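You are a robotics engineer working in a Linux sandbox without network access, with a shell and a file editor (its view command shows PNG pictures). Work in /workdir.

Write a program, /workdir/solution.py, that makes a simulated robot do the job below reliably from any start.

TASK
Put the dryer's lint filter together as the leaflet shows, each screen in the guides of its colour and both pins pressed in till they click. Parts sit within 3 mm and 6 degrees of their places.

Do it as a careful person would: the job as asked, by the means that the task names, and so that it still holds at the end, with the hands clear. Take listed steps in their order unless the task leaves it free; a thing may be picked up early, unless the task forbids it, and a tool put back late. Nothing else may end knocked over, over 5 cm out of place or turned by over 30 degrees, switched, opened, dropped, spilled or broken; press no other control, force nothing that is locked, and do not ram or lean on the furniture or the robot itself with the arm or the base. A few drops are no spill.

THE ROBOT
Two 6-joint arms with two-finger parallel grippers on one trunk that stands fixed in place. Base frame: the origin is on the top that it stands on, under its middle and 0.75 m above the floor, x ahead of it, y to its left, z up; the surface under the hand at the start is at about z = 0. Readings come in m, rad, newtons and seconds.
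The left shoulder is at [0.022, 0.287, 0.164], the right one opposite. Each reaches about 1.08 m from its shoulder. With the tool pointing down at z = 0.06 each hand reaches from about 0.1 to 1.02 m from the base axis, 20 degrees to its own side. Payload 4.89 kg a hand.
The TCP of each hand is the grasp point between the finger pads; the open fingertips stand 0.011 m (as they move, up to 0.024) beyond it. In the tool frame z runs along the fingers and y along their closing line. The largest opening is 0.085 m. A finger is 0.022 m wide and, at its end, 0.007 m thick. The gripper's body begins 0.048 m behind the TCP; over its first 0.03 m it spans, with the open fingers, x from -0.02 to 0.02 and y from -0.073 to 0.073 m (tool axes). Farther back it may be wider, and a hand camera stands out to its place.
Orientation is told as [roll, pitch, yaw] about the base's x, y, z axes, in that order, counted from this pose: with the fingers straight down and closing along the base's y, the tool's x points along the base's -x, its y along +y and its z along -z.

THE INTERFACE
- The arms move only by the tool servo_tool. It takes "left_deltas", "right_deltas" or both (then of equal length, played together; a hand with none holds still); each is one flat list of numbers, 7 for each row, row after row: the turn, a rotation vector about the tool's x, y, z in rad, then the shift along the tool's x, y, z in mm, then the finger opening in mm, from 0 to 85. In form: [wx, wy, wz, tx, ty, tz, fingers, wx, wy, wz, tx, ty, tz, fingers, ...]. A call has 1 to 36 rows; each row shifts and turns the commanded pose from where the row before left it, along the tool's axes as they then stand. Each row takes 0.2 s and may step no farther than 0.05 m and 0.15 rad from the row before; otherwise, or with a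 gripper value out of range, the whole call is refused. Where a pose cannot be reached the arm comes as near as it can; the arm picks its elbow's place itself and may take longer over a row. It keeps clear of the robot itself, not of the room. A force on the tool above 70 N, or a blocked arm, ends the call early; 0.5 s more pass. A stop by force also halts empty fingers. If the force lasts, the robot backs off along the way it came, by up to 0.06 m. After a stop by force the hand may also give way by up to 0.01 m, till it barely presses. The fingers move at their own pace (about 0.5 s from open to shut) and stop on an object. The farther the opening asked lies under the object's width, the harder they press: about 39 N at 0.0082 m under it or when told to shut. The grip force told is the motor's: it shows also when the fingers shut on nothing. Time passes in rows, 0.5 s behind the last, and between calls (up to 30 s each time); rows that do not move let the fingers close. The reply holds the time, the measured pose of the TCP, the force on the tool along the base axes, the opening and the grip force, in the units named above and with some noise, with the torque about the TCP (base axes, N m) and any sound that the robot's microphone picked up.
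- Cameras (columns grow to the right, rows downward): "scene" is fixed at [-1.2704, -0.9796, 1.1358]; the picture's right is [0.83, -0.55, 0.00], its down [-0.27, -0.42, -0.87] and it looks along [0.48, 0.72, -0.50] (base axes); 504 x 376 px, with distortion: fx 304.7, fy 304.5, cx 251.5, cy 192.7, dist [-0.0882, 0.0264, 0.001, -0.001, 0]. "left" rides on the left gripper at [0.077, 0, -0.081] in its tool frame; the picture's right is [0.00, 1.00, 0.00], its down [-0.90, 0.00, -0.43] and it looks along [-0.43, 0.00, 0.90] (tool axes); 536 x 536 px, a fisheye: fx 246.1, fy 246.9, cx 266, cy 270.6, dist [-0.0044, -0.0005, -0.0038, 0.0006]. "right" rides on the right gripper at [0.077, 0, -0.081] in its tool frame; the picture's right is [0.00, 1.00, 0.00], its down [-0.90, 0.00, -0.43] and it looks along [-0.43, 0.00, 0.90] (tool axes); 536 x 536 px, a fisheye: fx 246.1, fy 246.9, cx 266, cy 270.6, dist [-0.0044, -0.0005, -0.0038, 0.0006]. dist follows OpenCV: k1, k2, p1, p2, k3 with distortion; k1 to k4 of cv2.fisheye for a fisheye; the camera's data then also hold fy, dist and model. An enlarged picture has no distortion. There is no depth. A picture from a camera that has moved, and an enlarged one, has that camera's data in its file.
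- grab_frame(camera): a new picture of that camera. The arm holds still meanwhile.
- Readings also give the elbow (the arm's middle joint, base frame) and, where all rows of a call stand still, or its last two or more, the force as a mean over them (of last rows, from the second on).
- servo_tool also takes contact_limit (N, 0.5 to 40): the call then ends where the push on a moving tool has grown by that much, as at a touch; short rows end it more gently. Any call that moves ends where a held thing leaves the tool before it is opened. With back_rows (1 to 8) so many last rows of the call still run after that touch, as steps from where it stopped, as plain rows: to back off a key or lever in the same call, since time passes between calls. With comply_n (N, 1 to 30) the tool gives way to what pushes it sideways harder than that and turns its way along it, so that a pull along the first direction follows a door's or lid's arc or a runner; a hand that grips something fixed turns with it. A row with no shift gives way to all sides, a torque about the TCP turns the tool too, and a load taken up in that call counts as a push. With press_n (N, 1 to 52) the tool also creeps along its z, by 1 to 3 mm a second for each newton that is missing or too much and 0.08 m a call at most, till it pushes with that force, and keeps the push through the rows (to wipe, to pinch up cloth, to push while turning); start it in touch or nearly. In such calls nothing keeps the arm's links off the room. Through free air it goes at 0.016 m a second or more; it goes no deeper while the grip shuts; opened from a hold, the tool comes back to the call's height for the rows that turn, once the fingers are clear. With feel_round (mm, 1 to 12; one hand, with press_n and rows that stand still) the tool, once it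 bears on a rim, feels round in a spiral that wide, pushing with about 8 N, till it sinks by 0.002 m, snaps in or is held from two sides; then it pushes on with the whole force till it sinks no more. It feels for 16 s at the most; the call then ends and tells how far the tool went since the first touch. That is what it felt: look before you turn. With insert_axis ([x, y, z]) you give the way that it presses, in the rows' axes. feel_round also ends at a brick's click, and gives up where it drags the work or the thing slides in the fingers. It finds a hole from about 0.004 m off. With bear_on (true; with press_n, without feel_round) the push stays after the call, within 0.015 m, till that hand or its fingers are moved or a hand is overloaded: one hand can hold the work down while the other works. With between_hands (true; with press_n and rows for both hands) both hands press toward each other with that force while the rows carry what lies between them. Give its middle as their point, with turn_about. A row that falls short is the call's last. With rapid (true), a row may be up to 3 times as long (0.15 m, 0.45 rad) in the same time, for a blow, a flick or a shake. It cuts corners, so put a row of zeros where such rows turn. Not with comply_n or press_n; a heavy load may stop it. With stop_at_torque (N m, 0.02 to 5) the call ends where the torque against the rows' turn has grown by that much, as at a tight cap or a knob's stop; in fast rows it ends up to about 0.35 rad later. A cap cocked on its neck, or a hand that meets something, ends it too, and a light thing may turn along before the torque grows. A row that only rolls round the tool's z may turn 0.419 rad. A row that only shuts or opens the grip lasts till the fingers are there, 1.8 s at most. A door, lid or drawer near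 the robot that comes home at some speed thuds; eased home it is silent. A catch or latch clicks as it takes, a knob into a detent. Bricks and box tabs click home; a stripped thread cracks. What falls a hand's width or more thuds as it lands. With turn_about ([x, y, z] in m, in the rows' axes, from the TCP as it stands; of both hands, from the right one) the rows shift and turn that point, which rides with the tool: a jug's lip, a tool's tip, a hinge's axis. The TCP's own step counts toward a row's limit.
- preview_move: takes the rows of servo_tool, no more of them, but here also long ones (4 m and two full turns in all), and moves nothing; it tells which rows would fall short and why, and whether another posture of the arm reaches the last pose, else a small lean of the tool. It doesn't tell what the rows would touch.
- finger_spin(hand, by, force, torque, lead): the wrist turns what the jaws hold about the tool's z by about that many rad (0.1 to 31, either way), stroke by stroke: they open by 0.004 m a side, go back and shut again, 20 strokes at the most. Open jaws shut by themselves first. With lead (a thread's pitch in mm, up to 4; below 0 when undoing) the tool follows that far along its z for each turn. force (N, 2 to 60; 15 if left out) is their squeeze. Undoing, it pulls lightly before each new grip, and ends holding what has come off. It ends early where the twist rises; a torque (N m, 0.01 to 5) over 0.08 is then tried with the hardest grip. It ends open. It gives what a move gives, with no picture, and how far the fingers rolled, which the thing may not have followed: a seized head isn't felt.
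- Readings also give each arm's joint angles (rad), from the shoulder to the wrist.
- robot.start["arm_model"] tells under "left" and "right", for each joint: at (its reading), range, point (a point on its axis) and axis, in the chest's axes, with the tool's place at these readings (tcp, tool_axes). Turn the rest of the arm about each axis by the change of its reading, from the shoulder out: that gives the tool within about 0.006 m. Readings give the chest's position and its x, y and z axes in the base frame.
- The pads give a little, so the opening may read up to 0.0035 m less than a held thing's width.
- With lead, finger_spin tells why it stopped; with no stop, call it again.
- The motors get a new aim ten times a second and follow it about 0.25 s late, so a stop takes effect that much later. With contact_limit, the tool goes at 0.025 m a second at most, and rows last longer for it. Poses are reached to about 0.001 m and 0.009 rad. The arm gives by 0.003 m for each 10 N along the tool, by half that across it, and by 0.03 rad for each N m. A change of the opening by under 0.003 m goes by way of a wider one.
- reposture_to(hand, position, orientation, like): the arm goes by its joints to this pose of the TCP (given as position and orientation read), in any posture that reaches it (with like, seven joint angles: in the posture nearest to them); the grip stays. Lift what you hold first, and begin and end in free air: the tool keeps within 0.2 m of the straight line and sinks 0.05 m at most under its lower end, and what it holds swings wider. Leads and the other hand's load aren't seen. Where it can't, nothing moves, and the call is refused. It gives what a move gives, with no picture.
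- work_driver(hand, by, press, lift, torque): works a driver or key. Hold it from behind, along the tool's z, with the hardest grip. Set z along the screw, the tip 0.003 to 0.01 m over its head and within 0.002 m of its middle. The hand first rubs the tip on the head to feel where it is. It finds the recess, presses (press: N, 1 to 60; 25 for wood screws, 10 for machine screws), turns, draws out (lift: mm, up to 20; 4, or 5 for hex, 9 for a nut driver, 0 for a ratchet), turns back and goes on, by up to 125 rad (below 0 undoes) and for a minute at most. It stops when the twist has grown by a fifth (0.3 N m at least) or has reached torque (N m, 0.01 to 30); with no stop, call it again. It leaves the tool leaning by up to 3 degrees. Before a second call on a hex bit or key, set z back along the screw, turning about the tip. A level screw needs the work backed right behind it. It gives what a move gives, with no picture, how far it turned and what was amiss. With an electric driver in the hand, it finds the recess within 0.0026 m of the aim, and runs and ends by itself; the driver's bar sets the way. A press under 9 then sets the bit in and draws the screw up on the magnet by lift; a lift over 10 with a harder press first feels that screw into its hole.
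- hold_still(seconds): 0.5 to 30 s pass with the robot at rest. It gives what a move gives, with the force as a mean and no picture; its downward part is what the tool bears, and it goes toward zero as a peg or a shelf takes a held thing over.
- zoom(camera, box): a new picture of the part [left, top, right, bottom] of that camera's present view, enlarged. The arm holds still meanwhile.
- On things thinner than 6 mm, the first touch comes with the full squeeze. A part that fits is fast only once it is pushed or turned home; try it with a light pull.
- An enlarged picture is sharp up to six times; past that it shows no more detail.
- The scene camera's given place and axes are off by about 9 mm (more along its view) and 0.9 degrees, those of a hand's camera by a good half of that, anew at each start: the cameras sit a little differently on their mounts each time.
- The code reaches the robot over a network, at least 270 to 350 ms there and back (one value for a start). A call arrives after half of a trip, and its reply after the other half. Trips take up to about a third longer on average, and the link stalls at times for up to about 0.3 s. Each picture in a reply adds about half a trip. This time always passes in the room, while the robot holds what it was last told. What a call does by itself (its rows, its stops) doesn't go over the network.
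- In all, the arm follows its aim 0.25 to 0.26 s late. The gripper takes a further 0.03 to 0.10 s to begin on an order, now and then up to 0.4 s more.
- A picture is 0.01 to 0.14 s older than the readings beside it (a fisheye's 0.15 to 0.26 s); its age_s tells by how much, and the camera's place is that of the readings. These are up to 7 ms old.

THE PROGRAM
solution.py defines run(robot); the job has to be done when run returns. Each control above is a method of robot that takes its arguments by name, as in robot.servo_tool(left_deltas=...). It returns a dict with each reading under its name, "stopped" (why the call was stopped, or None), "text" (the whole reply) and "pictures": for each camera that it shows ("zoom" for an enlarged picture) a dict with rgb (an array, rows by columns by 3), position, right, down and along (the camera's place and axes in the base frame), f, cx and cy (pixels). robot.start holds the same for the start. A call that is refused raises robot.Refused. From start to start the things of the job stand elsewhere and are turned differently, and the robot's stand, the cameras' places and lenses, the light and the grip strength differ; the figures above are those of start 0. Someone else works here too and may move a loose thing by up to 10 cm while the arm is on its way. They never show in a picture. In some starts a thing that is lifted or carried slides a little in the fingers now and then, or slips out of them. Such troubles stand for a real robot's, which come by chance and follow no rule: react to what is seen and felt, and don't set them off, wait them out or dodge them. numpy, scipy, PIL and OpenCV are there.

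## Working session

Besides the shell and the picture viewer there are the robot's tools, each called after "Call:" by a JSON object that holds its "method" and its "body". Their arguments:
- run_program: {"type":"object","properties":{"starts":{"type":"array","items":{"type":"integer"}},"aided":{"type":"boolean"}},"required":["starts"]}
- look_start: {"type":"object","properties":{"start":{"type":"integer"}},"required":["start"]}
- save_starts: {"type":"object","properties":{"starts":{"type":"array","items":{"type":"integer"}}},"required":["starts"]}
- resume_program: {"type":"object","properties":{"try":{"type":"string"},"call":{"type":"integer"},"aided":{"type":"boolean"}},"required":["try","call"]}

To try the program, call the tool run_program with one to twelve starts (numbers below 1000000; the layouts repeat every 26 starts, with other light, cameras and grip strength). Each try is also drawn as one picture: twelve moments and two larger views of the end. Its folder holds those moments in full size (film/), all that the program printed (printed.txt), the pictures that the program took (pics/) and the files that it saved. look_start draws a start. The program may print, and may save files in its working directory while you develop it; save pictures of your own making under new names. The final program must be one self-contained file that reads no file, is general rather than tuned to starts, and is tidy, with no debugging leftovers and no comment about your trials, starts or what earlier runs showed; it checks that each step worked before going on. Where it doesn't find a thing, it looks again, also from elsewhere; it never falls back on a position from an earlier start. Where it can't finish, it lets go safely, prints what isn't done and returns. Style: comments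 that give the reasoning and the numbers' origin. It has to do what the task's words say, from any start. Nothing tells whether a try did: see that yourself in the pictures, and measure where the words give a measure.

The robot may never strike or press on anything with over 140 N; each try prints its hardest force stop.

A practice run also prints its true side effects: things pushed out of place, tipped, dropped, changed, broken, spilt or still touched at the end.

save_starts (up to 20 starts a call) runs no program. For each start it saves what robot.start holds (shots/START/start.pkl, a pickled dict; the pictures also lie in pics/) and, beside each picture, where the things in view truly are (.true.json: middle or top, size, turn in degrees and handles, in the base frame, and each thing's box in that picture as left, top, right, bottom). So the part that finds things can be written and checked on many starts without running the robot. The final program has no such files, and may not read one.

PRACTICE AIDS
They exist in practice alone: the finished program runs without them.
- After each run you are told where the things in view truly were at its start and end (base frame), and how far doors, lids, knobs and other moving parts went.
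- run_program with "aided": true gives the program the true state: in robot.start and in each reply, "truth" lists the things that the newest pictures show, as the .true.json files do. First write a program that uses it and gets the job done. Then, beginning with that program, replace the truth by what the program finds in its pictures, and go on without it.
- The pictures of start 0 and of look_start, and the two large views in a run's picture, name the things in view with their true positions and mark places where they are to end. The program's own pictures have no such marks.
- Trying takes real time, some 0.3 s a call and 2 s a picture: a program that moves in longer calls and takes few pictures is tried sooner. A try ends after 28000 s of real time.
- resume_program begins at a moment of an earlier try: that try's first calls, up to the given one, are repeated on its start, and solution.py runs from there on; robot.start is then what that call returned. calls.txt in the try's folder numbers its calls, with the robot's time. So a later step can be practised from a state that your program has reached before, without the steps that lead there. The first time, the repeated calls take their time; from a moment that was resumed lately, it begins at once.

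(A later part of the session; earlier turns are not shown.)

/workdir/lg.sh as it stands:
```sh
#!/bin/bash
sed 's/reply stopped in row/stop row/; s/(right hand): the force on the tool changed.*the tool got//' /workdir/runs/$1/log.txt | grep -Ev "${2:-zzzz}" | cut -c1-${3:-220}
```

```bash
cd /workdir && cat src/e_scene.py src/d_arm.py
```

```text
# ---------------------------------------------------------------- knowing where things are

# The lane for long moves and turns lies this far ahead and is twice this wide. A load sweeps 0.16 m
# round, and there clears the trunk as well as what stands behind and beside the parts.
LANE, LANE_SIDE = 0.25, 0.18
# The map of free room has 5 mm cells and spans 1.5 m each way from the trunk.
CELL, CELLS = 0.005, 600


def cells(points):
    return np.clip(np.rint(points[:, :2] / CELL) + CELLS // 2, 0, CELLS - 1).astype(np.int32)


class Scene:
    """What stands where, as the working hand's camera has seen it, and safe travel over it."""

    def __init__(self, robot, arm):
        self.robot, self.arm = robot, arm
        self.mount = np.eye(4)
        self.parts = parts_list()
        self.housing = self.leaflet = None
        self.surveys = 0
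        # For each cell, how far it lies from room that is known to be free of furniture.
        self.unknown = np.full((CELLS, CELLS), CELL)
        self.held, self.in_hand = None, None

    # ---- the model

    def shell(self):
        """The housing as it shows from outside: with the seal and the cover once that is on."""
        return CLOSED if any(part.shape is COVER and part.placed for part in self.parts) else HOUSING

    def things(self, but=None):
        """(shape, pose) of all that is known to stand on the counter, but for one part or the shell."""
        shell = self.shell()
        known = [(part.shape, part.frame) for part in self.parts
                 if part.frame is not None and part not in (but, self.held)
                 and not (shell is CLOSED and part.placed and part.shape is not PIN)]
        return known + ([] if self.housing is None or but is shell else [(shell, self.housing)])

    def fixtures(self):
        return [(TRUNK, np.eye(4))] + ([] if self.leaflet is None else [(LEAFLET, self.leaflet)])

    def middle(self):
        """How far to the left the work lies, by the best mark that is known."""
        start = pose(self.robot.start[f"{self.arm.side}_position"])
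        return next(frame[1, 3] for frame in (self.leaflet, self.housing, start) if frame is not None)

    def load(self, tool):
        return [(self.held.shape, tool @ self.in_hand)] if self.held else []

    def seat(self, part):
        return self.housing @ part.seat

    def move_housing(self, frame):
        for part in self.parts:
            if part.placed:
                part.frame = frame @ inv(self.housing) @ part.frame
        self.housing = frame

    def clearance(self, points, but=None):
        """The least distance from the points to anything known; 40 mm at most."""
        nearest = 0.04
        for shape, frame in self.things(but) + self.fixtures():
            local = (points - frame[:3, 3]) @ frame[:3, :3]
            near = np.all(np.abs(local) < shape.extent + nearest, axis=1)
            if near.any():
                nearest = min(nearest, shape.distance(local[near]).min())
        return nearest

    def mark_free(self):
        """No furniture stands among the parts, the leaflet and the robot, whose shoulder sweeps 0.2 m round."""
        sweeps = [self.arm.base + 0.2 * turn(EZ * angle) @ EX for angle in np.radians(range(0, 360, 30))]
        marks = np.vstack([*sweeps, -0.3 * EX, *(frame[:3, 3] for _, frame in self.things()),
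                           *(carry(frame, shape.corners) for shape, frame in self.fixtures())])
        unknown = cv2.fillConvexPoly((self.unknown > 0).astype(np.uint8), cv2.convexHull(cells(marks)), 0)
        self.unknown = ndimage.distance_transform_edt(unknown) * CELL

    def risk(self, points):
        """A cost for standing out of the free room. It rises steeply past 50 mm, the least that a hand needs."""
        columns, rows = cells(points).T
        return (self.unknown[rows, columns].max() / 0.05) ** 3

    # ---- travel

    def lift(self, tool):
        """The pose raised till hand and load pass 18 mm over everything; screens stand 70 mm high."""
        points = [carry(tool, gripper(0.0).corners), carry(tool, gripper(MAX_OPENING).corners), carry(tool, BULK)]
        points += [carry(frame, shape.corners) for shape, frame in self.load(tool)]
        top = max([0.07] + [carry(frame, shape.corners)[:, 2].max() for shape, frame in self.things()])
        return shifted(tool, EZ * max(0, top + 0.018 - np.vstack(points)[:, 2].min()))

    def route(self, goal):
        """A safe way to the goal that the arm can follow, or None."""
        centre = self.in_hand[:3, 3] if self.held else np.zeros(3)
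        # A hand that leans back toward the trunk may need a lane further out; a short move needs none.
        lanes = [((near, self.middle() - LANE_SIDE), (far, self.middle() + LANE_SIDE))
                 for near, far in ((LANE - 0.07, LANE), (LANE, LANE), (LANE + 0.08, LANE + 0.08))]
        if apart(self.lift(self.arm.tool), self.lift(goal)) < 0.13 and askew(self.arm.tool, goal) < 0.6:
            lanes.insert(0, (-np.inf, np.inf))
        for lane in lanes:
            route = self.arm.route(goal, self.lift, centre, lane)
            if self.arm.reaches(route):
                return route
        return None

    def travel(self, *goals):
        """Go to the first of the goals that can be reached."""
        route = next(filter(None, map(self.route, goals)), None)
        if route is None:
            raise Trouble("the hand can't get there")
        stopped = self.arm.move(route, rest=2)
        if stopped or apart(self.arm.tool, route[-1]) > 0.01:
            raise Trouble(f"the hand didn't arrive ({stopped})")

    def upright(self, x, y=0.0, z=0.0, across=True):
        """The two upright poses of the hand at a place of the housing, the safer and nearer one first.

        The camera stands out across the housing, or else along it.
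        """
        tools = [self.housing @ pose([x, y, z], turn(EZ * (yaw + across * np.pi / 2)) @ DOWN) for yaw in (0, np.pi)]
        return sorted(tools, key=lambda tool: askew(self.arm.tool, tool) + self.risk(carry(tool, BULK)))

    # ---- pictures

    def _view(self, picture):
        view = View(picture, self.mount, self.arm.opening)
        self.arm.tool = view.tool
        dbg_view(view)  # DBG
        return view

    def overview(self):
        return self._view(self.robot.grab_frame(camera=self.arm.side)["pictures"][self.arm.side])

    def close_up(self, points, margin=0.012):
        """An enlarged picture that holds the points, with margin (m) round them."""
        lens = View(self.robot.start["pictures"][self.arm.side], np.eye(4))
        local = carry(inv(self.arm.tool @ CAMERA @ self.mount), points)
        depth = np.maximum(local[:, 2:], 0.02)
        plane = np.clip(np.vstack([(local[:, :2] + side) / depth for side in (-margin, margin)]), -1.6, 1.6)
        middle, half = (plane.min(0) + plane.max(0)) / 2, np.ptp(plane, axis=0).max() / 2
        # The enlarged picture spans the box's corners, which the fisheye draws in more than its sides.
        low, high, far = middle - half, middle + half, np.abs(middle) + half
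        sides = [[low[0], far[1], 1], [far[0], low[1], 1], [high[0], far[1], 1], [far[0], high[1], 1]]
        pixels = lens.project(carry(lens.camera, np.array(sides)))[range(4), [0, 1, 0, 1]]
        first = np.clip(pixels[:2], 0, len(lens.rgb) - 41)
        box = [*first, *np.clip(pixels[2:], first + 40, len(lens.rgb) - 1)]
        return self._view(self.robot.zoom(camera=self.arm.side, box=[float(x) for x in box])["pictures"]["zoom"])

    # ---- finding

    def stations(self, round_number):
        """Places to look from, 0.3 m up in the middle of the reach."""
        pattern = [[(0.34, 0.0, 0.0), (0.36, -0.15, 0.0), (0.27, 0.19, 0.0)],
                   [(0.36, 0.17, 0.6), (0.22, 0.0, -0.6), (0.32, -0.17, -0.6)],
                   [(0.28, -0.2, 0.6), (0.4, 0.0, 0.0), (0.22, 0.2, -0.6)]][round_number % 3]
        return [pose([x, self.middle() + y, 0.3], turn(EZ * yaw) @ DOWN) for x, y, yaw in pattern]

    def look_round(self, round_number):
        for station in self.stations(round_number):
            with contextlib.suppress(Trouble):
                self.travel(station)
                yield self.overview()

    def headed(self, view, frame):
        """The housing's pose turned so that its orange guides are at -x; as before if they don't show."""
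        tops = np.array([[x + side, y, 52] for x in (-60, 60) for side in (-4.6, 4.6) for y in (-37, 37)]) * MM
        pixels = view.project(carry(frame, tops))[None]
        tint = (view.sample(view.layer("purple"), pixels) - view.sample(view.layer("orange"), pixels))[0]
        vote = tint @ np.sign(tops[:, 0]) + (0 if self.housing is None else 0.5 * frame[:3, 0] @ self.housing[:3, 0])
        if abs(vote) < 0.2:
            raise Trouble("the colours of the guides don't show")
        return frame if vote > 0 else frame @ pose(rotation=turn(EZ * np.pi))

    def find_housing(self):
        """Search for the housing from above. The first time it also serves to calibrate the camera."""
        shape = self.shell()
        for round_number in range(2):
            for view in self.look_round(round_number):
                others = self.load(view.tool)
                fits = [refine([view], shape, guess, LEVEL, (6, 4, 3, 2), others)
                        for guess in sweep(view, shape, 0, 0.075 if shape is CLOSED else 0.052, view.eye, 0.3)]
                frame = max(fits, key=lambda fit: fit[1])[0]
                view = self.close_up(carry(frame, shape.corners))
                frame, agree = track(view, shape, frame, NEARLY_LEVEL, others)
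                dbg("find_housing", frame, agree)  # DBG
                if agree > 0.65:
                    frame = self.headed(view, at_height(levelled(frame), 0))
                    if self.housing is not None:
                        return self.move_housing(frame)
                    if self.calibrate(frame):
                        return None
        raise Trouble("the housing wasn't found")

    def calibrate(self, frame):
        """Fit the camera's mount to the pads and to the housing, seen from near by with the hand turned.

        False if the housing was moved away meanwhile.
        """
        pads, housings = [], []
        for yaw in (-0.8, 0.8):
            self.travel(*(pose(frame[:3, 3] + [x, 0, 0.15], turn(EZ * yaw) @ DOWN) for x in (0.02, 0.08)))
            view = self.close_up(carry(frame, HOUSING.corners))
            frame, agree = track(view, HOUSING, frame, NEARLY_LEVEL, [])
            if agree < 0.65:
                return False
            frame = at_height(levelled(frame), 0)
            housings.append((view, frame))
            pads.append(self.pad_view())
        fit_mount(self.mount, pads, housings)
        self.housing = track(view, HOUSING, frame, LEVEL, [])[0]
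        dbg("mount", self.mount, [track(view, HOUSING, frame, LEVEL, []) for view, frame in housings])  # DBG
        return True

    def pad_view(self):
        return View(self.close_up(carry(self.arm.tool, PADS.edges[:, :3]), 0.011).picture, self.mount)

    def follow_housing(self, view):
        """Update the housing's pose from a close view. False if it isn't there any more."""
        shape = self.shell()
        found, agree = track(view, shape, self.housing, LEVEL, self.things(shape) + self.load(view.tool))
        dbg("follow", gap(self.housing, found)[[0, 1, 5]] * 1e3, agree)  # DBG
        if agree > 0.65:
            self.move_housing(found)
        return agree > 0.65

    def find(self, part, views):
        """The likeliest pose of a part in views from afar, or None."""
        shape, others = part.shape, self.things(part)
        centre, radius = self.housing[:3, 3], 0.5
        if shape.colour in COLOURS:
            fits = [best_fit(some, shape, settle(some, shape, cloud, others), others)
                    for cloud, some in coloured_places(views, shape.colour, centre, radius)]
        else:
            # Seal and cover lie on their board, or else on the counter or on the housing.
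            top, levels = (0.003, (0.023, 0.003, 0.06)) if shape is SEAL else (0.029, (BOARD, 0.055))
            views = views[-3:]
            fits = [best_fit(views, shape, [guess], others) for z in levels[:1 if self.surveys == 1 else None]
                    for guess in sweep(views[self.surveys % len(views)], shape, z, top, centre, radius)]
        # Real parts score 0.6 and more; toys and guides less than 0.4.
        fits = [(frame, merit) for frame, merit in fits if merit > 0.45 and not self.mistaken(part, frame)]
        dbg("survey", part.name, sorted(fits, key=lambda fit: -fit[1])[:3])  # DBG
        return rested(shape, max(fits, key=lambda fit: fit[1])[0]) if fits else None

    def mistaken(self, part, frame):
        """Whether a fit has only caught something that looks alike: a twin, another oblong, or a drawing."""
        core = carry(frame, 0.5 * part.shape.edges[:, :3])
        for shape, other in self.things(part) + self.fixtures():
            if shape in (part.shape, LEAFLET) and shape.distance(carry(inv(other), core)).min() < -MM:
                return True
            if shape in (HOUSING, SEAL) and part.shape is COVER and apart(frame, other) < 0.06 and frame[2, 3] < 0.035:
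                return True
        # Nothing that a part could rest on is higher than the cover's 75 mm.
        return carry(frame, part.shape.corners)[:, 2].min() > 0.08

    def survey(self):
        """Look over the whole counter, from more and more places till all loose parts are found."""
        loose, views = [part for part in self.parts if not part.placed], []
        for part in loose:
            part.frame = None
        for _ in range(3):
            views += self.look_round(self.surveys)
            self.surveys += 1
            if len(views) < 2:
                continue
            if self.leaflet is None:
                self.leaflet = find_leaflet(views[-3:], self.housing[:3, 3])
            for part in loose:
                if part.frame is None:
                    part.frame = self.find(part, views)
            if all(part.frame is not None for part in loose):
                break
        # Of two alike the one nearer to the housing goes first, as it may stand in the other's way.
        for first, second in zip(loose, loose[1:]):
            if first.shape is second.shape and second.frame is not None and (
                    first.frame is None or apart(second.frame, self.housing) < apart(first.frame, self.housing)):
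                first.frame, second.frame = second.frame, first.frame
        self.mark_free()

    def begin(self):
        # The hand may start behind the top of the leaflet, which stands 0.27 m high.
        self.arm.move([at_height(self.arm.tool, 0.36)], 0.02)
        self.travel(*self.stations(0))
        self.mount[:] = rough_mount(self.pad_view())
        self.find_housing()


def levelled(frame):
    """The frame with its most upright axis set plumb."""
    axis = np.abs(frame[2, :3]).argmax()
    up = frame[:3, axis] * np.sign(frame[2, axis])
    return nudged(frame, np.r_[0, 0, 0, unit(np.cross(up, EZ)) * np.arccos(min(1, up[2]))])


def rested(shape, frame):
    """A fitted pose, levelled if its tilt is mere noise. A pin on its 8 mm tip can't lean at all."""
    tilt = np.linalg.norm(gap(frame, levelled(frame))[3:])
    if tilt < np.radians(30 if shape is PIN and abs(frame[2, 2]) > 0.8 else 2.5):
        frame = levelled(frame)
    if shape is PIN and abs(frame[2, 2]) < 0.8:
        across = unit(np.cross(frame[:3, 2], EZ))
        frame = pose(frame[:3, 3], np.c_[np.cross(across, frame[:3, 2]), across, frame[:3, 2]])
    return frame


# ---------------------------------------------------------------- an arm

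class Trouble(Exception):
    """A step didn't work out; the caller looks again and tries anew."""


class Arm:
    """Kinematics of one arm and its moves, given as poses of the tool in the base frame."""

    def __init__(self, robot, side):
        self.robot, self.side, self.reply = robot, side, robot.start
        self.asked = MAX_OPENING
        self.heard = ""
        self.tool = self.measured()
        model = robot.start["arm_model"][side]
        chest = pose(robot.start["chest position"], np.array(robot.start["chest axes"]).T)
        self.at, self.range = np.array(model["at"]), np.array(model["range"])
        self.points = carry(chest, np.array(model["point"]))
        self.axes = unit(np.array(model["axis"]) @ chest[:3, :3].T)
        self.home = chest @ pose(model["tcp"], turn(turn_of(np.array(model["tool_axes"]).T)))
        self.base = self.points[0] * [1, 1, 0]
        # The arms mirror each other: the first joint turns the right one to the left, and the reverse.
        self.mirror = np.sign(self.axes[0, 2])
        steps = np.diff(self.points[[1, 3, 4]], axis=0)
        self.upper, self.fore = np.linalg.norm(np.cross(steps, self.axes[1]), axis=1)
        self.offset = (self.points[5] - self.points[0]) @ self.axes[1]
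        self.wrist = (self.points[6] - self.points[4]) @ self.axes[5] * -self.mirror
        self.length = (self.home[:3, 3] - self.points[5]) @ self.home[:3, 2]

    def read(self, name):
        return np.array(self.reply[f"{self.side}_{name}"])

    def measured(self):
        return pose(self.read("position"), Rotation.from_euler("xyz", self.read("orientation")).as_matrix() @ DOWN)

    @property
    def opening(self):
        return float(self.read("opening"))

    def forward(self, joints):
        frame = np.eye(4)
        for point, axis, angle in zip(self.points, self.axes, joints - self.at):
            rotation = turn(axis * angle)
            frame = frame @ pose(point - rotation @ point, rotation)
        return frame @ self.home

    def solve(self, frame):
        """Joints for a tool pose (elbow up, wrist outward) with the places of the arm's outer joints, or None."""
        along = frame[:3, 2]
        hand = frame[:3, 3] - self.length * along
        out = hand - self.points[0]
        radius = np.hypot(out[0], out[1])
        if radius < 1.15 * abs(self.offset):
            return None
        heading = np.arctan2(out[1], out[0]) - np.arcsin(self.offset / radius)
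        ahead, across = turn(EZ * heading)[:, :2].T
        link = unit(np.cross(along, across))
        wrist = hand - self.wrist * link
        far, high = (wrist - self.points[0]) @ ahead, wrist[2] - self.points[1, 2]
        bend = (far ** 2 + high ** 2 - self.upper ** 2 - self.fore ** 2) / (2 * self.upper * self.fore)
        # Near a straight elbow or a wrist in line with it, small moves need fast joints.
        if abs(bend) > 0.975 or abs(along @ across) > 0.9:
            return None
        elbow = np.arccos(bend)
        shoulder = np.arctan2(far, high) - np.arctan2(self.fore * np.sin(elbow), self.upper + self.fore * bend)
        joints = np.array([self.mirror * wrap(heading), shoulder, 0, elbow,
                           shoulder + elbow + np.arctan2(link[2], link @ ahead),
                           np.arccos(self.mirror * along @ across),
                           -self.mirror * np.arctan2(-link @ frame[:3, 1], -link @ frame[:3, 0])])
        margin = np.minimum(0.1, np.ptp(self.range, axis=1) / 2)
        if np.any(joints < self.range[:, 0] + margin) or np.any(joints > self.range[:, 1] - margin):
            return None
        return joints, np.array([hand, wrist, wrist - 1.1 * self.offset * across])

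    def route(self, goal, lift, centre, lane):
        """Poses to goal: up, across and down, with the last joint in its range.

        lift raises a pose to a safe height. The hand turns about centre (tool frame), so that a load
        sweeps as little as it can. It travels and turns in the lane, a level box given by two corners.
        """
        ends = [lift(self.tool), lift(goal)]
        solved = [self.solve(frame) for frame in ends]
        if solved[1] is None:
            return None
        first = self.read("joint angles") if solved[0] is None else solved[0][0]
        last = solved[1][0]
        hand = -self.length * EZ
        nearest = min(0.25, *(np.linalg.norm((carry(frame, hand) - self.base)[:2]) for frame in ends))

        def off_foot(frame):
            out = (carry(frame, hand) - self.base) * [1, 1, 0]
            return lift(shifted(frame, out * max(0, nearest / np.linalg.norm(out) - 1)))

        def in_lane(frame):
            place = carry(frame, centre)[:2]
            return shifted(frame, np.r_[np.clip(place, *lane) - place, 0])

        turns = list(map(in_lane, ends))
        places = [carry(frame, centre) for frame in turns]
        count = int(max(apart(*turns) / 0.15, np.abs(last - first).max() / 0.5)) + 1
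        between = []
        for share in np.arange(1, count) / count:
            rotation = self.forward(first + share * (last - first))[:3, :3]
            between.append(pose(places[0] + share * (places[1] - places[0]) - rotation @ centre, rotation))
        return [ends[0], *map(off_foot, [turns[0], *between, turns[1]]), ends[1], goal]

    def _rows(self, poses, step, twist):
        rows, frame = [], self.tool
        for goal in poses:
            shift, spin = goal[:3, 3] - frame[:3, 3], turn_of(inv(frame) @ goal)
            count = int(np.ceil(max(np.linalg.norm(shift) / step, np.linalg.norm(spin) / twist) - 1e-6))
            for k in range(count):
                axes = frame[:3, :3] @ turn(spin * k / count)
                rows.append([*spin / count, *axes.T @ shift / count / MM, self.asked / MM])
            frame = goal
        return rows

    def _deltas(self, rows):
        return {f"{self.side}_deltas": [float(value) for row in rows for value in row]}

    def _servo(self, rows, **options):
        for first in range(0, len(rows), MAX_ROWS):
            self.reply = self.robot.servo_tool(**self._deltas(rows[first:first + MAX_ROWS]), **options)
            self.heard += self.reply["text"]
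            dbg_reply(self)  # DBG
            if self.reply["stopped"]:
                break
        # Each move starts from the reading, and so makes up for what the last one was off.
        self.tool = self.measured()
        return self.reply["stopped"]

    def reaches(self, poses):
        """Whether the arm can follow these poses from where it is, by the robot's own check."""
        if poses is None or any(self.solve(frame) is None for frame in poses[1:]):
            return False
        # The check skips what lies within a row, so the rows are as short as one call allows.
        for step in (0.03, 0.05, 0.08, 0.13, 0.3):
            rows = self._rows(poses, step, 5 * step)
            if len(rows) <= MAX_ROWS:
                break
        try:
            return not rows or "fall short" not in self.robot.preview_move(**self._deltas(rows[:MAX_ROWS]))["text"]
        except self.robot.Refused:
            return False

    def move(self, poses, step=0.035, twist=0.14, rest=1, **options):
        """Follow the poses at step metres and twist radians a row. Gives why it was stopped, or None."""
        rows, still = self._rows(poses, step, twist), [0] * 6 + [self.asked / MM]
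        return self._servo(rows + [still] * (rest if rows else max(rest, 1)), **options)

    def feel(self, poses, step, force=TOUCH):
        """Go from pose to pose, with a new reading at each, till something is touched. True if it is."""
        return any(self.move([goal], step, contact_limit=force) for goal in poses)

    def shift(self, by, step=0.01, **options):
        return self.move([shifted(self.tool, by)], step, **options)

    def grip(self, opening, pace=1.0):
        """Ask for an opening, at pace metres a row."""
        count = max(1, int(np.ceil(abs(opening - self.asked) / pace)))
        ramp = np.linspace(self.asked, opening, count + 1)[1:]
        self.asked = opening
        return self._servo([[0] * 6 + [width / MM] for width in [*ramp, opening]])

    def park(self):
        """Swing round to behind the robot, by the side that the hand is on.

        The hand starts in free air, but furniture may stand close in front of it and hang above.
        So the arm first turns away as it is. Then it draws itself up, which keeps its links off
        the counter: soon on the way past the trunk, and little by little on the way round outside.
        """
        joints, swing = self.read("joint angles"), np.eye(7)[0]
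        inward = abs(self.tool[1, 3]) < abs(self.base[1])
        heading = turn(EZ * self.mirror * joints[0]) @ EX
        if heading @ (self.tool[:3, 3] - self.base) > 0:
            lean, bend, early, behind = -0.05, 0.65 if joints[5] > 0 else 0.85, 0.35, 2.2 if inward else -2.7
        else:
            # The arm reaches backward over its own shoulder, and can't leave that posture on the way.
            lean, bend, early, behind = -0.5, 0.35, 0.0, joints[0] + (3.2 if inward else -1.7)
        upright = np.array([0, lean, 0, bend, joints[4] + lean + bend - joints[1] - joints[3], *joints[5:]])
        stations = [joints, joints + swing * (early if inward else -early), upright + swing * behind]
        if inward:
            stations.insert(2, upright + swing * (joints[0] + early + 0.6))
        path = [step for pair in zip(stations, stations[1:]) for step in np.linspace(*pair, 11)[1:]]
        return self.move([self.forward(step) for step in path], step=0.045)
```

```bash
cd /workdir && ./lg.sh 019_start25 'zzzz' 230 | awk '/seated cover/{f=1} f' | head -60; cat sim.py; cat src/z_debug.py
```

```text
519.8 v68 c384 seated cover [-0.34 -0.27 0.09 1.67 3.93 2.83] 0.876 (0.876 0.571 0.865 0.826 0.888 0.877)
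519.8 v68 c393 plan 0.897 (0.021 <146.9 59.5 48.8|180.0 -0.0 149.7>)
529.9 v70 c399 inspect pin <146.9 59.8 20.9|0.3 2.4 -2.3> 0.913 0.867
529.9 v70 c406 plan 0.843 (0.021 <146.9 59.8 50.3|-180.0 -0.0 147.7>)
547.0 v70 c412 gripped 0.0208 [0.29 -0.30 0.78 6.77 -4.27 1.97]
554.8 v71 c417 hold [0.02 0.04 0.97 -1.39 -2.23 0.01] (0.833 0.833) 0.0208 
554.8 v72 c418 follow [0.11 0.09 -1.94] 0.981
559.2 v73 c420 hold [0.28 0.20 0.59 -1.68 0.16 0.06] (0.595 0.595) 0.0208 
559.2 v74 c421 follow [-0.00 -0.30 -0.42] 0.919
570.3 v74 c426   reply heard: snap <290.5 121.8 80.3|179.5 -0.1 -98.1> [-0.50 -0.90 2.90] [0.01 0.02 0.00]
570.3 v74 c426 lowered 1.5 0 [0.00 0.00] [-0.14 -0.45 -1.50 1.76 -2.96 -0.64]
572.7 v74 c427 pushed <290.1 120.8 48.0|0.1 0.1 -98.2> [-2.30 -3.10 21]
584.4 v75 c434 follow [-0.46 0.58 -7.47] 0.931
584.4 v76 c435 seated pin [0.63 -0.13 0.59 -0.92 1.79 0.84] 0.889 (0.889 0.795 0.333 0.282 0.146)
584.4 v76 c442 plan 0.847 (0.021 <134.0 155.6 48.4|-180.0 -0.0 -11.6>)
594.1 v78 c448 inspect pin <133.8 155.9 20.1|0.2 -0.3 108.7> 0.724 0.609
594.1 v78 c455 plan 0.839 (0.021 <133.8 155.9 49.5|-180.0 0.0 -11.3>)
611.5 v78 c461 gripped 0.0125 [0.13 -0.51 -0.99 -2.94 0.59 1.47]
612.9 v78 c462 PRINT the fingers missed the pin; looking again
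616.3 v78 c473 plan 0.916 (0.021 <133.8 155.9 49.5|-180.0 0.0 18.7>)
625.7 v80 c479 inspect pin None 0 False
625.7 v80 c479 PRINT the pin isn't where it was; looking again
644.1 v83 c489 survey pin ((<99.9 97.9 19.1|178.6 -0.0 -64.8> 0.928))
644.1 v83 c489 plan inf None
644.1 v83 c496 plan 0.849 (0.021 <99.9 97.9 57.4|180.0 0.0 150.0>)
655.4 v85 c502 inspect pin <99.8 97.9 21.5|-179.9 0.5 -153.7> 0.769 0.543
655.4 v85 c502 plan inf None
655.4 v85 c502 PRINT no way to take the pin; looking again
670.9 v88 c512 survey pin ((<100.0 97.7 18.7|178.4 0.8 -73.5> 0.923))
670.9 v88 c512 plan inf None
670.9 v88 c521 plan 0.877 (0.021 <100.0 97.7 57.4|-180.0 0.0 165.0>)
683.2 v90 c527 inspect pin <99.1 97.8 21.4|178.9 -9.6 22.2> 0.649 0.732
683.2 v90 c527 plan inf None
683.2 v90 c527 PRINT no way to take the pin; looking again
698.5 v93 c537 survey pin ((<99.6 97.9 17.2|-179.2 -0.9 167.3> 0.997))
698.5 v93 c537 plan inf None
698.5 v93 c544 plan 0.849 (0.021 <99.6 97.9 57.4|180.0 0.0 150.0>)
709.9 v95 c550 inspect pin <99.9 98.0 21.2|-180.0 0.3 166.5> 0.783 0.681
709.9 v95 c550 plan inf None
709.9 v95 c550 PRINT no way to take the pin; looking again
725.6 v98 c560 survey pin ((<99.8 97.9 19.1|178.8 -0.9 -98.9> 0.94))
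725.6 v98 c560 plan inf None
725.6 v98 c567 plan 0.85 (0.021 <99.8 97.9 57.4|180.0 0.0 150.0>)
736.9 v100 c573 inspect pin <99.7 98.0 21.2|179.6 0.7 157.4> 0.722 0.587
736.9 v100 c573 plan inf None
736.9 v100 c573 PRINT no way to take the pin; looking again
752.9 v103 c583 survey pin ((<100.0 97.8 18.6|179.5 0.3 -46.2> 0.934))
752.9 v103 c583 plan inf None
752.9 v103 c592 plan 0.876 (0.021 <100.0 97.8 57.4|-180.0 0.0 165.0>)
764.9 v105 c598 inspect pin <99.1 97.7 21.5|179.6 -9.3 18.6> 0.638 0.634
764.9 v105 c598 plan inf None
764.9 v105 c598 PRINT no way to take the pin; looking again
779.6 v108 c608 survey pin ((<99.7 97.8 18.0|-179.4 0.1 99.7> 0.999))
779.6 v108 c608 plan inf None
779.6 v108 c615 plan 0.85 (0.021 <99.7 97.8 57.4|180.0 0.0 150.0>)
790.5 v110 c621 inspect pin <99.9 98.1 21.0|179.3 0.3 98.7> 0.78 0.6
790.5 v110 c621 plan inf None
790.5 v110 c621 PRINT no way to take the pin; looking again
794.4 v110 c623 PRINT not fitted: pin
794.4 v110 c623 real 859 cpu 95.8
# planning-only dry run over all layouts with the true places
import sys,pickle,re,ast,time,json,glob
for f in ('a_geom','b_parts','c_view','d_arm','e_scene','f_job'): exec(open(f'/workdir/src/{f}.py').read())
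np.set_printoptions(precision=2,suppress=True,linewidth=200)
LOG=[]
def dbg(*a): LOG.append(a)
def dbg_reply(a): pass
lay={}
for l in open('lay.txt'):
    if l.startswith('=='): k=int(l.split()[1]); lay[k]=[]
    else:
        m=re.match(r'\s+(.*?) (\[.*?\]) (\[.*?\]) (\S+) (\d*)',l)
        if m: lay[k].append((m[1],np.array(ast.literal_eval(m[2])),float(m[4]),float(m[5] or 0)))
class Fake:
    class Refused(Exception): pass
    start=pickle.load(open('runs/014_start10/path.pkl','rb'))[1]
    def preview_move(self,**k): return {'text':''}
def sim(k,jitter=0,seed=0):
    rnd=np.random.default_rng(seed); job=Job(Fake()); sc=job.scene; arm=job.arm; L=lay[k]
    get=lambda n:[x for x in L if n in x[0]]
    F=lambda x:pose(x[1],turn(EZ*np.radians(x[2]))@turn(EY*np.radians(90 if x[3]>45 else 0)))
    sc.housing=at_height(F(get('housing')[0]),0); lf=get('leaflet')[0]
    LF=pose([*lf[1][:2],0],turn(EZ*np.radians(lf[2]+90)))@pose([-.0965,0,0],LEAFLET_LEAN); sc.leaflet=LF
    obs={'leaflet':(Shape().box((0,6),(-210,210),(0,305),edges=None),LF),'trunk':(Shape().post(0,(0,120),50).post(-55,(0,700),25),np.eye(4))}
    t=(get('cream trolley') or [(0,[.488,lf[1][1]+.507],-90)])[0]
    obs['trolley']=(Shape().box((-188,188),(-118,118),(0,724),edges=None),pose([*t[1][:2],0],turn(EZ*np.radians(t[2]+90))))
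    used=[]
    for p in sc.parts:
        c=[x for x in get(p.name.split()[0]) if not any(x is u for u in used)]
        c.sort(key=lambda x:np.linalg.norm(x[1]-sc.housing[:3,3]))
        if c: used.append(c[0]); p.frame=F(c[0]) if p.shape is not COVER else at_height(F(c[0]),BOARD)
    sc.mark_free(); arm.tool=sc.stations(0)[2]; worst={}; notes=[]
    def move(poses,*a,**kw):
        for a,b in zip([arm.tool,*poses],poses):
            g=gap(a,b); n=int(max(np.linalg.norm(g[:3])/.02,np.linalg.norm(g[3:])/.15))+1
            for s in np.arange(1,n+1)/n:
                T=nudged(a,g*s); P={'hand':np.vstack([carry(T,BULK),carry(T,gripper(round(arm.asked,2)).corners)])}; so=arm.solve(T)
                if so: P['wrist']=(so[1][:,None]+JOINT).reshape(-1,3)
                if sc.held: P['load']=carry(T@sc.in_hand,sc.held.shape.edges[:,:3])
                for on,(sh,G) in obs.items():
                    for pn,q in P.items():
                        d=sh.distance(carry(inv(G),q)).min()
                        if d<worst.get(on,(9,))[0]: worst[on]=(d,pn,p.name[:5],np.round(T[:3,3],2))
        arm.tool=poses[-1]
    arm.move=move; job.check_hold=lambda:0; job.sees_housing=lambda:True; tp=0
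    for p in sc.parts:
        if p.frame is not None:
            t0=time.time(); way=job.plan(p,p.frame); tp=max(tp,time.time()-t0)
            if way is None: notes.append(p.name+' NOWAY')
            else:
                g,tool=way; lean=np.degrees(np.arccos(min(1,-tool[2,2])))
                notes.append(f'{p.name[:2]}{LOG[-1][1]:.1f}'+(f'/{lean:.0f}' if lean>1 else '')+('W' if g.width>.07 else ''))
                hover=sc.lift(tool); inward=unit(np.array([LANE,sc.middle(),hover[2,3]])-hover[:3,3]); arm.asked=.085
                try:
                    sc.travel(shifted(hover,.095*inward+.02*EZ),hover); sc.travel(shifted(hover,.02*inward),hover); arm.asked=g.wide; move([hover,tool])
                    sc.held,sc.in_hand,job.grasp,job.origin=p,inv(g.tool),g,tool
                    spin,drop=job.bring(p); move([job.goal(spin,drop)]); sc.held=None; arm.asked=.085
                    if drop: notes[-1]+=f'd{drop*1e3:.0f}'
                    along=p.seat[0,3]; sc.travel(*map(sc.lift,sc.upright(along-np.sign(along)*.02,z=.15)+sc.upright(along,0,.15,False)))
                except Trouble as e: notes.append(str(e)); sc.held=None
        p.frame,p.placed=sc.seat(p),True
    print(k,' '.join(notes),f'{tp:.1f}s |',' | '.join(f'{n} {v[0]*1e3:.0f} {v[1]} {v[2]} {v[3]}' for n,v in worst.items() if v[0]<.03))
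if __name__=='__main__':
    for k in map(int,sys.argv[1:] or range(26)): sim(k)


import pickle, time, traceback, builtins
np.set_printoptions(precision=2, suppress=True, linewidth=220)
_D = dict(views=[], t=0, log=None, n=0)
def _f(x):
    if isinstance(x, np.ndarray) and x.shape == (4, 4):
        return '<%s|%s>' % (' '.join('%.1f' % v for v in x[:3, 3] * 1e3), ' '.join('%.1f' % v for v in Rotation.from_matrix(x[:3, :3]).as_euler('xyz', True)))
    if isinstance(x, np.ndarray): return '[' + ' '.join('%.2f' % v if abs(v) < 10 else '%.0f' % v for v in x.ravel()) + ']'
    if isinstance(x, (list, tuple)): return '(' + ' '.join(_f(v) for v in x) + ')'
    if isinstance(x, (float, np.floating)): return '%.3g' % x
    return str(x)
def dbg(*a):
    _D['log'].write('%5.1f v%d c%d ' % (_D['t'], len(_D['views']) - 1, _D['n']) + ' '.join(_f(x) for x in a) + '\n'); _D['log'].flush()
def print(*a):
    dbg('PRINT', *a)
    if a != _D.get('last'): builtins.print(*a)
    _D['last'] = a
def dbg_start(robot): pass
def dbg_view(view):
    if len(_D['views']) > 6: _D['views'][-6]._layers = {}; _D['views'][-6]._nearest = {}
    for old in _D['views'][:-12]: old._layers = {}; old._nearest = {}; old.rgb = np.asarray(old.picture['rgb'], 'u1'); old.picture = {**old.picture, 'rgb': old.rgb}
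    view.fits = {}; view.truth = _D.get('truth'); view.call = _D['n']; view.op = _D.get('op'); _D['views'].append(view)
_move = Arm.move; _sinit = Scene.__init__; _D['path'] = []
def _mv(self, poses, *a, **k):
    sc = _D.get('scene'); start = self.tool; held = (_name(sc.held.shape), sc.in_hand) if sc and sc.held and self.side == 'right' else None
    out = _move(self, poses, *a, **k)
    _D['path'].append((_D['t'], self.side, [start, *(poses if not out else [self.tool])], self.asked, held)); return out
def _si(self, *a): _sinit(self, *a); _D['scene'] = self
Arm.move = _mv; Scene.__init__ = _si
_known = ('head pan', 'time_s', 'left_', 'right_', 'chest', 'right joints', 'left joints', 'stops so', 'hardest')
def dbg_reply(arm):
    r = arm.reply; _D['t'] = r['time_s']; _D['op'] = arm.opening
    extra = [l for l in r['text'].split('\n') if not l.startswith(_known)]
    if extra or r['stopped']: dbg('  reply', ' / '.join(extra)[:330], arm.measured(), arm.read('wrist_force'), arm.read('moment'))
def dbg_truth(job):
    t = _D.get('truth')
    if not t: return
    h = [x for x in t if x['name'] == 'filter housing']
    if not h: return
    H = pose(np.array(h[0]['centre']) * [1, 1, 0], turn(EZ * np.radians(h[0]['yaw'])))
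    dbg('  truth', H, job.scene.housing, *[(x['name'].replace('filter ', '')[:5], carry(inv(H), np.array(x['centre'])) * 1e3, x.get('tilt')) for x in t if x is not h[0] and np.linalg.norm((np.array(x['centre']) - H[:3, 3])[:2]) < .112])
def dbg_held(frame, part):
    t = [x for x in _D.get('truth') or [] if part.name.split()[0] in x['name']]
    if not t: return ''
    c = carry(frame, EZ * .0235 * (part.shape is COVER))
    x = min(t, key=lambda x: np.linalg.norm(np.array(x['centre']) - c))
    return 'T', (np.array(x['centre']) - c) * 1e3, x.get('tilt')
_refine = refine
def refine(views, shape, frame, slack, reaches=(3, 2, 1.2, 0.8, 0.8), others=(), pivot=None):
    out = _refine(views, shape, frame, slack, reaches, others, pivot)
    for v in views:
        if hasattr(v, 'fits') and out[1] >= v.fits.get(shape, (0, -1))[1]: v.fits[shape] = (out[0], out[1], others, frame)
    return out
class _Robot:
    def __init__(self, r): self.r = r; self.start = r.start; self.Refused = r.Refused
    def __getattr__(self, name):
        def call(**k):
            _D['n'] += 1
            out = getattr(self.r, name)(**k)
            if out.get('truth') and out.get('pictures'): _D['truth'] = out['truth']
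            if name == 'preview_move' and 'fall short' in out['text']: dbg('  preview', out['text'][:200].replace('\n', ' '))
            return out
        return call
_run = run
def _name(sh): return {id(HOUSING): 'housing', id(COVER): 'cover', id(CLOSED): 'closed'}.get(id(sh), sh.colour)
def run(robot):
    _D['log'] = open('log.txt', 'w'); t0 = time.time()
    try: _run(_Robot(robot))
    except Exception:
        dbg(traceback.format_exc()); raise
    finally:
        dbg('real', time.time() - t0, 'cpu', time.process_time())
        pickle.dump((_D['path'], {k: v for k, v in robot.start.items() if k != 'pictures'}), open('path.pkl', 'wb'))
        pickle.dump([dict(picture={**v.picture, 'rgb': cv2.imencode('.png', np.asarray(v.picture['rgb'], 'u1'))[1]}, mount=v.mount, op=v.op, truth=v.truth, call=v.call,
                          fits={_name(s): (f[0], f[1], [(_name(a), b) for a, b in f[2]], f[3]) for s, f in v.fits.items()}) for v in _D['views']], open('views.pkl', 'wb'))
```

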